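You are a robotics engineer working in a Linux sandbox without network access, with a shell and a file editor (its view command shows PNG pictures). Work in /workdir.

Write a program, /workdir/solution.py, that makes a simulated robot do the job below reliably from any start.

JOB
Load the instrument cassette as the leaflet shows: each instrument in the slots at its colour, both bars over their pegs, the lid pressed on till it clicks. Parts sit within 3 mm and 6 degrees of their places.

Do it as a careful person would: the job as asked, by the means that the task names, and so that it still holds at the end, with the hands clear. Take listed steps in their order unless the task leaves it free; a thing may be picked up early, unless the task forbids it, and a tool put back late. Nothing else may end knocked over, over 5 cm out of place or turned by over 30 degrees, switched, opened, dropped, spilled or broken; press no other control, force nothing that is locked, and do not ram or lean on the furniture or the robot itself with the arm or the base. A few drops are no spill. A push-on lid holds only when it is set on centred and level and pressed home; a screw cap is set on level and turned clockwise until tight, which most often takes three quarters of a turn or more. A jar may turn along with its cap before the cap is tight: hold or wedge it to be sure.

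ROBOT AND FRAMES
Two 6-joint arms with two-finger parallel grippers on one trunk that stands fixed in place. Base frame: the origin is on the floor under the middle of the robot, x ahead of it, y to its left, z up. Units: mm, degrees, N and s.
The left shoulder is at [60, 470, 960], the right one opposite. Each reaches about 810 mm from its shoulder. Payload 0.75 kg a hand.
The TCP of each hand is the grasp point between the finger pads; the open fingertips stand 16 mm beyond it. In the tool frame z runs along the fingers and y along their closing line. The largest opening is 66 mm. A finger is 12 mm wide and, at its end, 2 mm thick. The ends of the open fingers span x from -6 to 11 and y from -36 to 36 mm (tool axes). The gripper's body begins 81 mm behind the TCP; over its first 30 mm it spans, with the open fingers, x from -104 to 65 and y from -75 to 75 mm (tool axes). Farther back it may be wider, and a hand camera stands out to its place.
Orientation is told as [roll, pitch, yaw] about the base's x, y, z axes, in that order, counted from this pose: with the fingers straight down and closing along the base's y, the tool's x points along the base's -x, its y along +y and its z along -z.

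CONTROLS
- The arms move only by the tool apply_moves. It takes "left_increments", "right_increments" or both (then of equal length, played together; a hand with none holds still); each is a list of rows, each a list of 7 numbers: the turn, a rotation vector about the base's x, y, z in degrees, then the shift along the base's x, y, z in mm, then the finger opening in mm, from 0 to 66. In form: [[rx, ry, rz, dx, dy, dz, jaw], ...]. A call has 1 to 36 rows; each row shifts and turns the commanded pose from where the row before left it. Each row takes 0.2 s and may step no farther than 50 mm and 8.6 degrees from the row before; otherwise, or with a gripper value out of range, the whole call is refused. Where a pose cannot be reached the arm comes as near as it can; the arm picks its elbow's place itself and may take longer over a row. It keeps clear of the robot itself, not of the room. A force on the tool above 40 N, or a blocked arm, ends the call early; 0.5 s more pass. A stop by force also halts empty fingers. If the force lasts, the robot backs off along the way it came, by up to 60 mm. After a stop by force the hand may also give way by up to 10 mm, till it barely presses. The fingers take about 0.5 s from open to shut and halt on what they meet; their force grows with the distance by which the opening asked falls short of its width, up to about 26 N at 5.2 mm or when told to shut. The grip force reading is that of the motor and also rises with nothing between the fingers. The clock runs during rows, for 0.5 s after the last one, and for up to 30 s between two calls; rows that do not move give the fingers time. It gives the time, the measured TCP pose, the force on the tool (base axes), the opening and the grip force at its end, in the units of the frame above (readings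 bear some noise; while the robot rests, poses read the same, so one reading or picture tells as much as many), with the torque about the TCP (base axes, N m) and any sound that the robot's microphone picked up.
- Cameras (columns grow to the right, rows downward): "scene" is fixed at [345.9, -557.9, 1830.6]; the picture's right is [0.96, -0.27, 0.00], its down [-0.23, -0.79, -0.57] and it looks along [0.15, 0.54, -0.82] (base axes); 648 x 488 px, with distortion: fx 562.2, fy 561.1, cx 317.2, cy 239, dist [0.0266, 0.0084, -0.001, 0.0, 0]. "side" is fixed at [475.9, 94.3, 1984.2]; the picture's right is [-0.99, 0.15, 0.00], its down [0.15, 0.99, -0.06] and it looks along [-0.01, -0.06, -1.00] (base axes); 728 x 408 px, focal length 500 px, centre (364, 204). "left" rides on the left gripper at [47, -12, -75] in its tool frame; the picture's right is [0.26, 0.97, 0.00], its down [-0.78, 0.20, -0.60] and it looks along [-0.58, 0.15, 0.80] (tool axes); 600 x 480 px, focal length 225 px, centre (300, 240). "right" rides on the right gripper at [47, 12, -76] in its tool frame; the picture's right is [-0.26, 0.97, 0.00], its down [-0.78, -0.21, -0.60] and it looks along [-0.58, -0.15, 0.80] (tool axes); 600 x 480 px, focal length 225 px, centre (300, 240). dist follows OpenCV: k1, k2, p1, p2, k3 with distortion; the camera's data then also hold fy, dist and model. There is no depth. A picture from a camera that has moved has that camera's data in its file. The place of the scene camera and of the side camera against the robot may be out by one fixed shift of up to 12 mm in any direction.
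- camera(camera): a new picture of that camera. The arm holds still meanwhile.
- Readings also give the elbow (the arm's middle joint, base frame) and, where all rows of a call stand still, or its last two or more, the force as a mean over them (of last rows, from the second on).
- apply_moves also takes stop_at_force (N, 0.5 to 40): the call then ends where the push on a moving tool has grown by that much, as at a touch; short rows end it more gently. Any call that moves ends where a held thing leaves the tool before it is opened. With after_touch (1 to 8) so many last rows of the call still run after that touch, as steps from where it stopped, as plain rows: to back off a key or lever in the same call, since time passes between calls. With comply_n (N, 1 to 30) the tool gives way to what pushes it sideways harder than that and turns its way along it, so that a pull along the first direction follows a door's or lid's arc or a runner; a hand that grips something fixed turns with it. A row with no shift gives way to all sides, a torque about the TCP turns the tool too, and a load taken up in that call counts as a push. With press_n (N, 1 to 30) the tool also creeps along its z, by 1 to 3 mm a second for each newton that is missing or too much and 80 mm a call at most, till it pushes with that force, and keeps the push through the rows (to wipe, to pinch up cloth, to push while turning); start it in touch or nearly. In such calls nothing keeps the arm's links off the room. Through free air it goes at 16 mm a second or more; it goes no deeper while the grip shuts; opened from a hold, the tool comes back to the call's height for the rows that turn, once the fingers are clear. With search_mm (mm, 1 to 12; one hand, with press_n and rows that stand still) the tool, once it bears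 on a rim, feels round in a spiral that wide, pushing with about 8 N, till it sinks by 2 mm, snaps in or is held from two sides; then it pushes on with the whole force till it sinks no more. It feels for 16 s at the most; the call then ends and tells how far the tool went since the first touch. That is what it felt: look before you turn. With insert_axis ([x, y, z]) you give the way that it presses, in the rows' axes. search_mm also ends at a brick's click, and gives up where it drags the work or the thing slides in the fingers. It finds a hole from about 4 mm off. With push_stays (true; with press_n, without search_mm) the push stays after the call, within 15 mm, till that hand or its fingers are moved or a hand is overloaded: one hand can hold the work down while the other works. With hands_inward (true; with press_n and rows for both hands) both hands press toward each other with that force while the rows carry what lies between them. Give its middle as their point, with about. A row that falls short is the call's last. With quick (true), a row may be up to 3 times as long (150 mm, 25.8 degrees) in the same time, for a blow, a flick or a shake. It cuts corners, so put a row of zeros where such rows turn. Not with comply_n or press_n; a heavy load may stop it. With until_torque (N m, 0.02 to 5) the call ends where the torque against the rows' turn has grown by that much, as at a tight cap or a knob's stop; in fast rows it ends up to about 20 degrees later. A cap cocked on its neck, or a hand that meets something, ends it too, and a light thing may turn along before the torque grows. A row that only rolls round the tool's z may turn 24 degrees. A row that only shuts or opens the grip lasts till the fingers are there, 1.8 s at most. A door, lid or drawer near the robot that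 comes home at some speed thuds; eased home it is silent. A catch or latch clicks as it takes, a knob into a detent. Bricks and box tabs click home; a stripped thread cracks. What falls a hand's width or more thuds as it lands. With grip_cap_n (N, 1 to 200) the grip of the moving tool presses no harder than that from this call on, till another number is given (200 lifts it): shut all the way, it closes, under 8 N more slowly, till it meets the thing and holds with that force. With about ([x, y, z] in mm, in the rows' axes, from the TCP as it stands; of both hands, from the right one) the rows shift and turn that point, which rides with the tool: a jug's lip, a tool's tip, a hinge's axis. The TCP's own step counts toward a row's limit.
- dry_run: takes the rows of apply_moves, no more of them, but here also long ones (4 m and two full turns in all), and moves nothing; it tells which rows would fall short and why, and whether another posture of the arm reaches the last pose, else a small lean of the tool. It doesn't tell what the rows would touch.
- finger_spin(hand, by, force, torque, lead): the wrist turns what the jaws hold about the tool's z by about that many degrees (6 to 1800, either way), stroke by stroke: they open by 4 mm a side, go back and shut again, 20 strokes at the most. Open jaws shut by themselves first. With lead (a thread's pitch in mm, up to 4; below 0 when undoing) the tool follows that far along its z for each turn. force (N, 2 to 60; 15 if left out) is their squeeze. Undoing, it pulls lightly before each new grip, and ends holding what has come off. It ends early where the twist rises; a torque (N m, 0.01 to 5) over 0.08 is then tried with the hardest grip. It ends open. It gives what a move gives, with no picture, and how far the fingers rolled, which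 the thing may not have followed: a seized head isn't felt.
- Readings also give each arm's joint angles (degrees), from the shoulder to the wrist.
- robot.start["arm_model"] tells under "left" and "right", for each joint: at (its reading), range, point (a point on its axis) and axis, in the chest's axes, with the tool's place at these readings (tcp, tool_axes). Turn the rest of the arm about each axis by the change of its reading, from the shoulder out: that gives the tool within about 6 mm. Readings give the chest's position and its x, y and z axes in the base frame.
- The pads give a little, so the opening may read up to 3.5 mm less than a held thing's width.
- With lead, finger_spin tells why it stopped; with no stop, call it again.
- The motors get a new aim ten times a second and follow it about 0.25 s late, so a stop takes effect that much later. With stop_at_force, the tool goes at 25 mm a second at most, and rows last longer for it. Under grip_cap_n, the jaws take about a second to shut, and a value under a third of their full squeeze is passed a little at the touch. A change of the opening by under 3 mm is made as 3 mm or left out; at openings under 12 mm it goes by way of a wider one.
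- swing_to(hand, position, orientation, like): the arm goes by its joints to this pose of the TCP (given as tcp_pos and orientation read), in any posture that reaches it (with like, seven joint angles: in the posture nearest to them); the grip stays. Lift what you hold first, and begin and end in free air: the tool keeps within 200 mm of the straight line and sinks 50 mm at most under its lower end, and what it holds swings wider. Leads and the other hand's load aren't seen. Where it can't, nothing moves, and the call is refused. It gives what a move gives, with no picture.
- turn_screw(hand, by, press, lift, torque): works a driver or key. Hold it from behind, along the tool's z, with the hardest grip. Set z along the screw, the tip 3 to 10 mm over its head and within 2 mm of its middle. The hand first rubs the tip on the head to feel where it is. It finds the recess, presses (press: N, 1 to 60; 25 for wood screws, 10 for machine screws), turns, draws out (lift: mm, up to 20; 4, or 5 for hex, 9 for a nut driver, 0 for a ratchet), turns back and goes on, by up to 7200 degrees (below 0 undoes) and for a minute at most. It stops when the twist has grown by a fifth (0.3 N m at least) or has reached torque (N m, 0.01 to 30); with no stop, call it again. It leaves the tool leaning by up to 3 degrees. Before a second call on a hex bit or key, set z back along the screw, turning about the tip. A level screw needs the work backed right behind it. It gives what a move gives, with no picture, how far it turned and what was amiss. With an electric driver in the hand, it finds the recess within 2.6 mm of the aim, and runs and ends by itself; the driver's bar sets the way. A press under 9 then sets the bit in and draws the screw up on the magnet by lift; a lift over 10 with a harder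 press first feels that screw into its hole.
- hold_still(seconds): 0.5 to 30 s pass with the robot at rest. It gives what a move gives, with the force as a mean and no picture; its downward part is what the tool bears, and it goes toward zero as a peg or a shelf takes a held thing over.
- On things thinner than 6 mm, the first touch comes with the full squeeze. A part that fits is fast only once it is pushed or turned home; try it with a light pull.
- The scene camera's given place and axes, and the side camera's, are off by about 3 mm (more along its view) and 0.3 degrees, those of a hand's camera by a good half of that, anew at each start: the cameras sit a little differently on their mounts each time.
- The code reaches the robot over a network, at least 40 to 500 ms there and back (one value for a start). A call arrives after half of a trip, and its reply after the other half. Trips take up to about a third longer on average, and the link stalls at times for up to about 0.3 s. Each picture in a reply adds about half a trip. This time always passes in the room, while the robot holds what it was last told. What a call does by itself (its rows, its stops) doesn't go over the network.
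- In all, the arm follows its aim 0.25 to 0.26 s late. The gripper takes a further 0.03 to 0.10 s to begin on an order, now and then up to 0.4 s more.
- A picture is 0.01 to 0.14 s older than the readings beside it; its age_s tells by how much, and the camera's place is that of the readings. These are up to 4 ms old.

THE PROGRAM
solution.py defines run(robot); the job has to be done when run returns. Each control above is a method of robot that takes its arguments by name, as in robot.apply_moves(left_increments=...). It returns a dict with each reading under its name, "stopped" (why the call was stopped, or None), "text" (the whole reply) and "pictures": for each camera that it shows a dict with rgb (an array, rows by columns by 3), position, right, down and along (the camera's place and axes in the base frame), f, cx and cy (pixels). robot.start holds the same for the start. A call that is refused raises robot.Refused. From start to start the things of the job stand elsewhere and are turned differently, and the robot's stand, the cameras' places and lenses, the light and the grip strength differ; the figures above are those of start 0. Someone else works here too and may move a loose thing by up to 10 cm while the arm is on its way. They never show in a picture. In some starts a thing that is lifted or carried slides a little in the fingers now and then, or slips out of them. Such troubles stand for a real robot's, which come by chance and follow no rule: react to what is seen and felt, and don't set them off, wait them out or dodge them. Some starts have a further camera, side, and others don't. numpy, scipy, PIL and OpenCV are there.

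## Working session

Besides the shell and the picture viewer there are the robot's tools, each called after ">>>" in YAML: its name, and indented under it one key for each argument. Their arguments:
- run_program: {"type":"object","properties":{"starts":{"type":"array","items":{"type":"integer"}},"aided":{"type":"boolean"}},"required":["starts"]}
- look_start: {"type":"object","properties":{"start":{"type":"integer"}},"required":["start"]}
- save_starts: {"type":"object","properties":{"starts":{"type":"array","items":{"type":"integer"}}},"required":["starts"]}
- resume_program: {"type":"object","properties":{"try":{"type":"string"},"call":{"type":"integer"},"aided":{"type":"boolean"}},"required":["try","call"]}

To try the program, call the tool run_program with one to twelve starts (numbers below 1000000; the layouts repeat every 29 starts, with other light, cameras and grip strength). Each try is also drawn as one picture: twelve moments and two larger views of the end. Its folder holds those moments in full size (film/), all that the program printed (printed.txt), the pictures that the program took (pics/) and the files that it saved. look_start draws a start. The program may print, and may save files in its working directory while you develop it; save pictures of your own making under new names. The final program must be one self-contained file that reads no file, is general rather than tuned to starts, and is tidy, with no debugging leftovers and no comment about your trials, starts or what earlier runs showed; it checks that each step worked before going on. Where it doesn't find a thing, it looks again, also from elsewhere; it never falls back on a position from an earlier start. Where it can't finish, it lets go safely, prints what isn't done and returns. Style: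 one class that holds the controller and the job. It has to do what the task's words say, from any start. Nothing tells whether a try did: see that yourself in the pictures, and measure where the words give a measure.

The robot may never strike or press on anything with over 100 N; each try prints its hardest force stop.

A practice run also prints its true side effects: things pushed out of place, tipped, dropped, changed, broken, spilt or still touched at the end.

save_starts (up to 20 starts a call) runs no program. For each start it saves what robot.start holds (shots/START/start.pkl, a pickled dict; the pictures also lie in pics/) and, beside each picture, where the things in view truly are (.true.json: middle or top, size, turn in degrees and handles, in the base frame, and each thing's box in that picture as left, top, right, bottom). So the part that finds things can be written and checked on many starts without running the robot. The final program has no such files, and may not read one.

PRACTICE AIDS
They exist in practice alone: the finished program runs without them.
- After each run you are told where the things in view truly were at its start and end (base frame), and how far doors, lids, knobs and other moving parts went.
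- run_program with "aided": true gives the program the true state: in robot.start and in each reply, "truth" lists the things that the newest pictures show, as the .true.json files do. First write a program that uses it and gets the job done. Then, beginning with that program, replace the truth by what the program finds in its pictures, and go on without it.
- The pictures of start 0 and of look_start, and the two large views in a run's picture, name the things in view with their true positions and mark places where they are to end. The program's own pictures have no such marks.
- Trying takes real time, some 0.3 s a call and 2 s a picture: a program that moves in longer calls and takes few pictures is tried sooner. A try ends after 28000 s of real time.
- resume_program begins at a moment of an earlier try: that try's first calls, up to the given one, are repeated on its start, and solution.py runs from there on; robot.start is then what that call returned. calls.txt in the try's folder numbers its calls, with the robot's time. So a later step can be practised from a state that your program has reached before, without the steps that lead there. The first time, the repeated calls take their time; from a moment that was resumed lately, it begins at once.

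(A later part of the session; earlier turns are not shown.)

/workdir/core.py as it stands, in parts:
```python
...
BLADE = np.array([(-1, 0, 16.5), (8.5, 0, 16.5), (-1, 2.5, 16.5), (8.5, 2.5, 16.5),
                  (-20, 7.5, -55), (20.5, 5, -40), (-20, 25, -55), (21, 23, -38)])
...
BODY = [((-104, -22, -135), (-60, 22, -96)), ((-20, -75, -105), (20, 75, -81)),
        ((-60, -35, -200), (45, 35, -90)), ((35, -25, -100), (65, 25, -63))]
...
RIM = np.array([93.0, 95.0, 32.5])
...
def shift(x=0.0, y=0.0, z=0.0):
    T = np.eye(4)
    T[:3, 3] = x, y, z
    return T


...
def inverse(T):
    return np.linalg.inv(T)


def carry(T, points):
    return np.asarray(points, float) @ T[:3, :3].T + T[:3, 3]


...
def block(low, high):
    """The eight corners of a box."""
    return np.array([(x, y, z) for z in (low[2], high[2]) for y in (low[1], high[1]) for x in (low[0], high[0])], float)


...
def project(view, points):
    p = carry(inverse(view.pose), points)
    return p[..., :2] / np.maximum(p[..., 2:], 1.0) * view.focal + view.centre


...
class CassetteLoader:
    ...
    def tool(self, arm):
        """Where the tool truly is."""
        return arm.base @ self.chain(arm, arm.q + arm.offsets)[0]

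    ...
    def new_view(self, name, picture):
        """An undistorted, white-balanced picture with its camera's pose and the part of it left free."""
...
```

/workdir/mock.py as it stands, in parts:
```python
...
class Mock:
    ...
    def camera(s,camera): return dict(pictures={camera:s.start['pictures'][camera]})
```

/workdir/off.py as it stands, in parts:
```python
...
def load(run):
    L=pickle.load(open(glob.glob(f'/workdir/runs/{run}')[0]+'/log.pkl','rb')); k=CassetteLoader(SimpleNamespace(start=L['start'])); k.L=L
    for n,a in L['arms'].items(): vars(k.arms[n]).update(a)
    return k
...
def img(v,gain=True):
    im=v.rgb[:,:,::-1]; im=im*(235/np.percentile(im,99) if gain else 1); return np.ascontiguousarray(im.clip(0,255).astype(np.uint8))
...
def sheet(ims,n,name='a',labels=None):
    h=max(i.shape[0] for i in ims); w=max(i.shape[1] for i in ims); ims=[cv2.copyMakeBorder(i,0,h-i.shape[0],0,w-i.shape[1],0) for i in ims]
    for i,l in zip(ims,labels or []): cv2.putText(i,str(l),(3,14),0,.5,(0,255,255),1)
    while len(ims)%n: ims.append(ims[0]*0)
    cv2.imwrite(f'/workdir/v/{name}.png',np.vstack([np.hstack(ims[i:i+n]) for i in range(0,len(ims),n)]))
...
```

View /workdir/v/a.png

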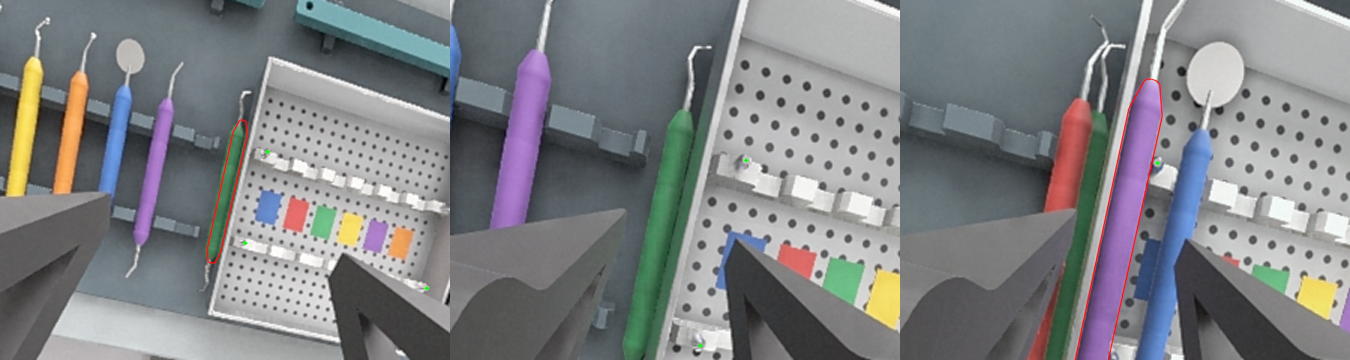

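```bash
cd /workdir && cat > solution.py <<'EOF'
def run(robot):
    for c in ("left", "scene"):
        robot.camera(camera=c)
EOF
```

```text
(no output)
```

>>> resume_program:
  try: "027_start138"
  call: 325

```text
start 138: the program ran to its end; ended at 619 s after 2 calls; force stops 0; side effects: cassette base is still touched; picture: runs/028_start138/film.png
truly, at the start (base frame, mm): blue mirror middle [468.0, 234.0, 925.0], turned -97.0 degrees; red explorer middle [464.0, 328.0, 925.0], turned -97.0 degrees; green scaler middle [446.0, 174.0, 925.0], turned -97.0 degrees; yellow excavator middle [460.0, 297.0, 925.0], turned -97.0 degrees; purple plugger middle [449.0, 205.0, 925.0], turned -97.0 degrees; orange burnisher middle [457.0, 266.0, 925.0], turned -97.0 degrees; retaining bar middle [598.0, 223.0, 921.0], turned -97.0 degrees; retaining bar middle [574.0, 24.0, 921.0], turned -97.0 degrees; cassette lid middle [365.0, -162.0, 922.0], turned -92.0 degrees; instrument cassette middle [431.0, 48.0, 927.0], turned -97.0 degrees; instrument board middle [469.0, 32.0, 914.0], turned -97.0 degrees
truly, at the end (base frame, mm): blue mirror middle [453.0, 109.0, 926.0], turned -97.0 degrees; red explorer middle [436.0, 85.0, 926.0], turned -97.0 degrees; green scaler middle [433.0, 61.0, 926.0], turned -97.0 degrees; yellow excavator middle [428.0, 36.0, 926.0], turned -97.0 degrees; purple plugger middle [426.0, 11.0, 926.0], turned -97.0 degrees; orange burnisher middle [424.0, -14.0, 926.0], turned -97.0 degrees; retaining bar middle [465.0, 44.0, 936.0], turned -97.0 degrees; retaining bar middle [574.0, 24.0, 921.0], turned -97.0 degrees; cassette lid middle [365.0, -162.0, 922.0], turned -92.0 degrees; instrument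 board middle [469.0, 32.0, 914.0], turned -97.0 degrees; instrument cassette middle [431.0, 48.0, 927.0], turned -97.0 degrees; leaflet middle [757.0, 56.0, 1033.0], turned -90.0 degrees; folded scrub top middle [664.0, -473.0, 929.0], turned -95.0 degrees; folded scrub top middle [670.0, -469.0, 909.0], turned -98.0 degrees
```

```bash
cd /workdir && cat > s6.py <<'EOF'
from off import *
k = load('027_start138'); m = [m for m in k.L['M'] if m[0] < 325][-1]; a = k.left; a.q = m[8]; a.width = 29.2
T = k.tool(a); C = k.L['V'][62]['cassette']; print(T[:3, 3])
rim = np.vstack([np.linspace((93, -95, 32.5), (93, 95, 32.5), 39), np.linspace((93, 95, 32.5), (3, 95, 32.5), 19)])
P = carry(inverse(T) @ C, rim); print(P[20:48:2].round(0).T)
f = sorted(glob.glob('/workdir/runs/028_start138/pics/*.png'))
l = cv2.imread([x for x in f if 'left' in x][-1]); s = cv2.imread([x for x in f if 'scene' in x][-1])
s = cv2.resize(s[120:280, 190:390], None, fx=3, fy=3, interpolation=cv2.INTER_CUBIC)
cv2.imwrite('/workdir/v/a.png', (255 * (np.hstack([l, s]) / 255) ** 0.7).astype(np.uint8))
EOF
python3 s6.py
```

```text
[146.64   4.29  20.57]
[[  9.   2.  -6. -13. -21. -28. -36. -44. -51. -59. -59. -58. -58. -57.]
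 [ 48.  47.  45.  44.  42.  40.  39.  37.  36.  34.  39.  48.  58.  67.]
 [-24. -31. -37. -43. -50. -56. -62. -69. -75. -82. -83. -86. -89. -92.]]
```

View /workdir/v/a.png

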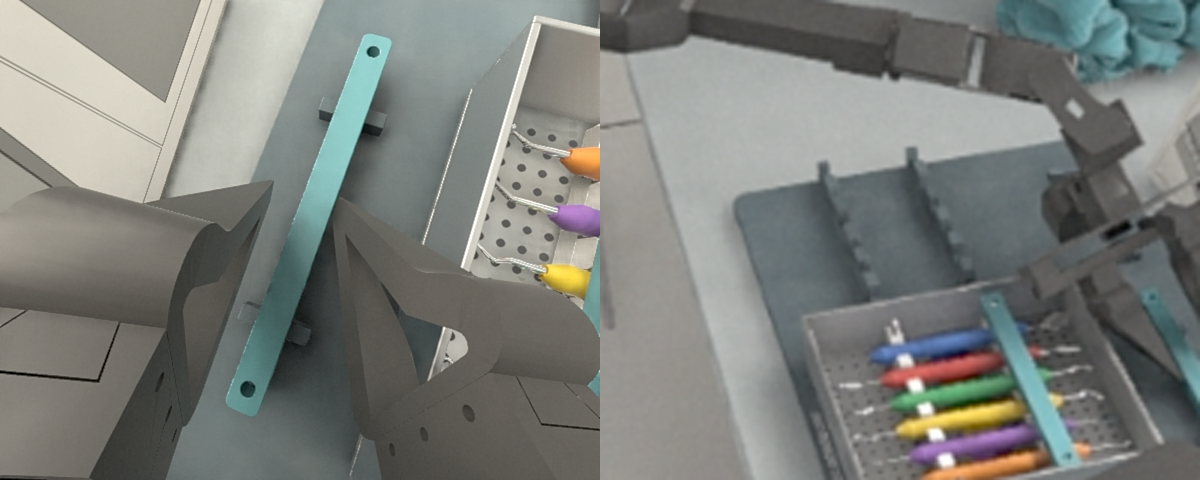

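```bash
cd /workdir && cat > s7.py <<'EOF'
from off import *
import json
def wire(im, v, T, pts8, z, o, col):
    p = ((project(v, carry(T, pts8)) - o + .5) * z - .5).astype(int)
    for i in range(8):
        for b in (1, 2, 4):
            if i & b == 0: cv2.line(im, tuple(p[i]), tuple(p[i | b]), col, 1, cv2.LINE_AA)
ims = []
for run, pics, call, w, name, o, sz in [('027_start138', '028_start138', 325, 29.2, 'scene', (300, 100), 140), ('024_start123', '025_start123', 265, 28, 'scene', (290, 100), 140)]:
    k = load(run); m = [m for m in k.L['M'] if m[0] < call][-1]; a = k.left; a.q = m[8]; T = k.tool(a)
    f = glob.glob(f'/workdir/runs/{pics}/pics/*{name}.png')[0]; pic = json.load(open(f[:-3] + 'json')); pic['rgb'] = cv2.imread(f)[:, :, ::-1]
    pic = {**k.L['start']['pictures'][name], 'rgb': pic['rgb']}
    v = k.new_view(name, pic); z = 4.5; o = np.array(o)
    im = cv2.resize(img(v)[o[1]:o[1] + sz, o[0]:o[0] + sz], None, fx=z, fy=z, interpolation=cv2.INTER_CUBIC); im = (255 * (im / 255.) ** 0.6).astype(np.uint8)
    for lo, hi in BODY: wire(im, v, T, block(lo, hi), z, o, (0, 0, 255))
    for s in (1, -1): wire(im, v, T, (BLADE + (0, w / 2, 0)) * (1, s, 1), z, o, (0, 255, 0))
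    wire(im, v, shift(), block(-RIM * (1, 1, 0), RIM), z, o, (255, 0, 0)); ims.append(im)
sheet(ims, 2)
EOF
python3 s7.py
```

```text
(no output)
```

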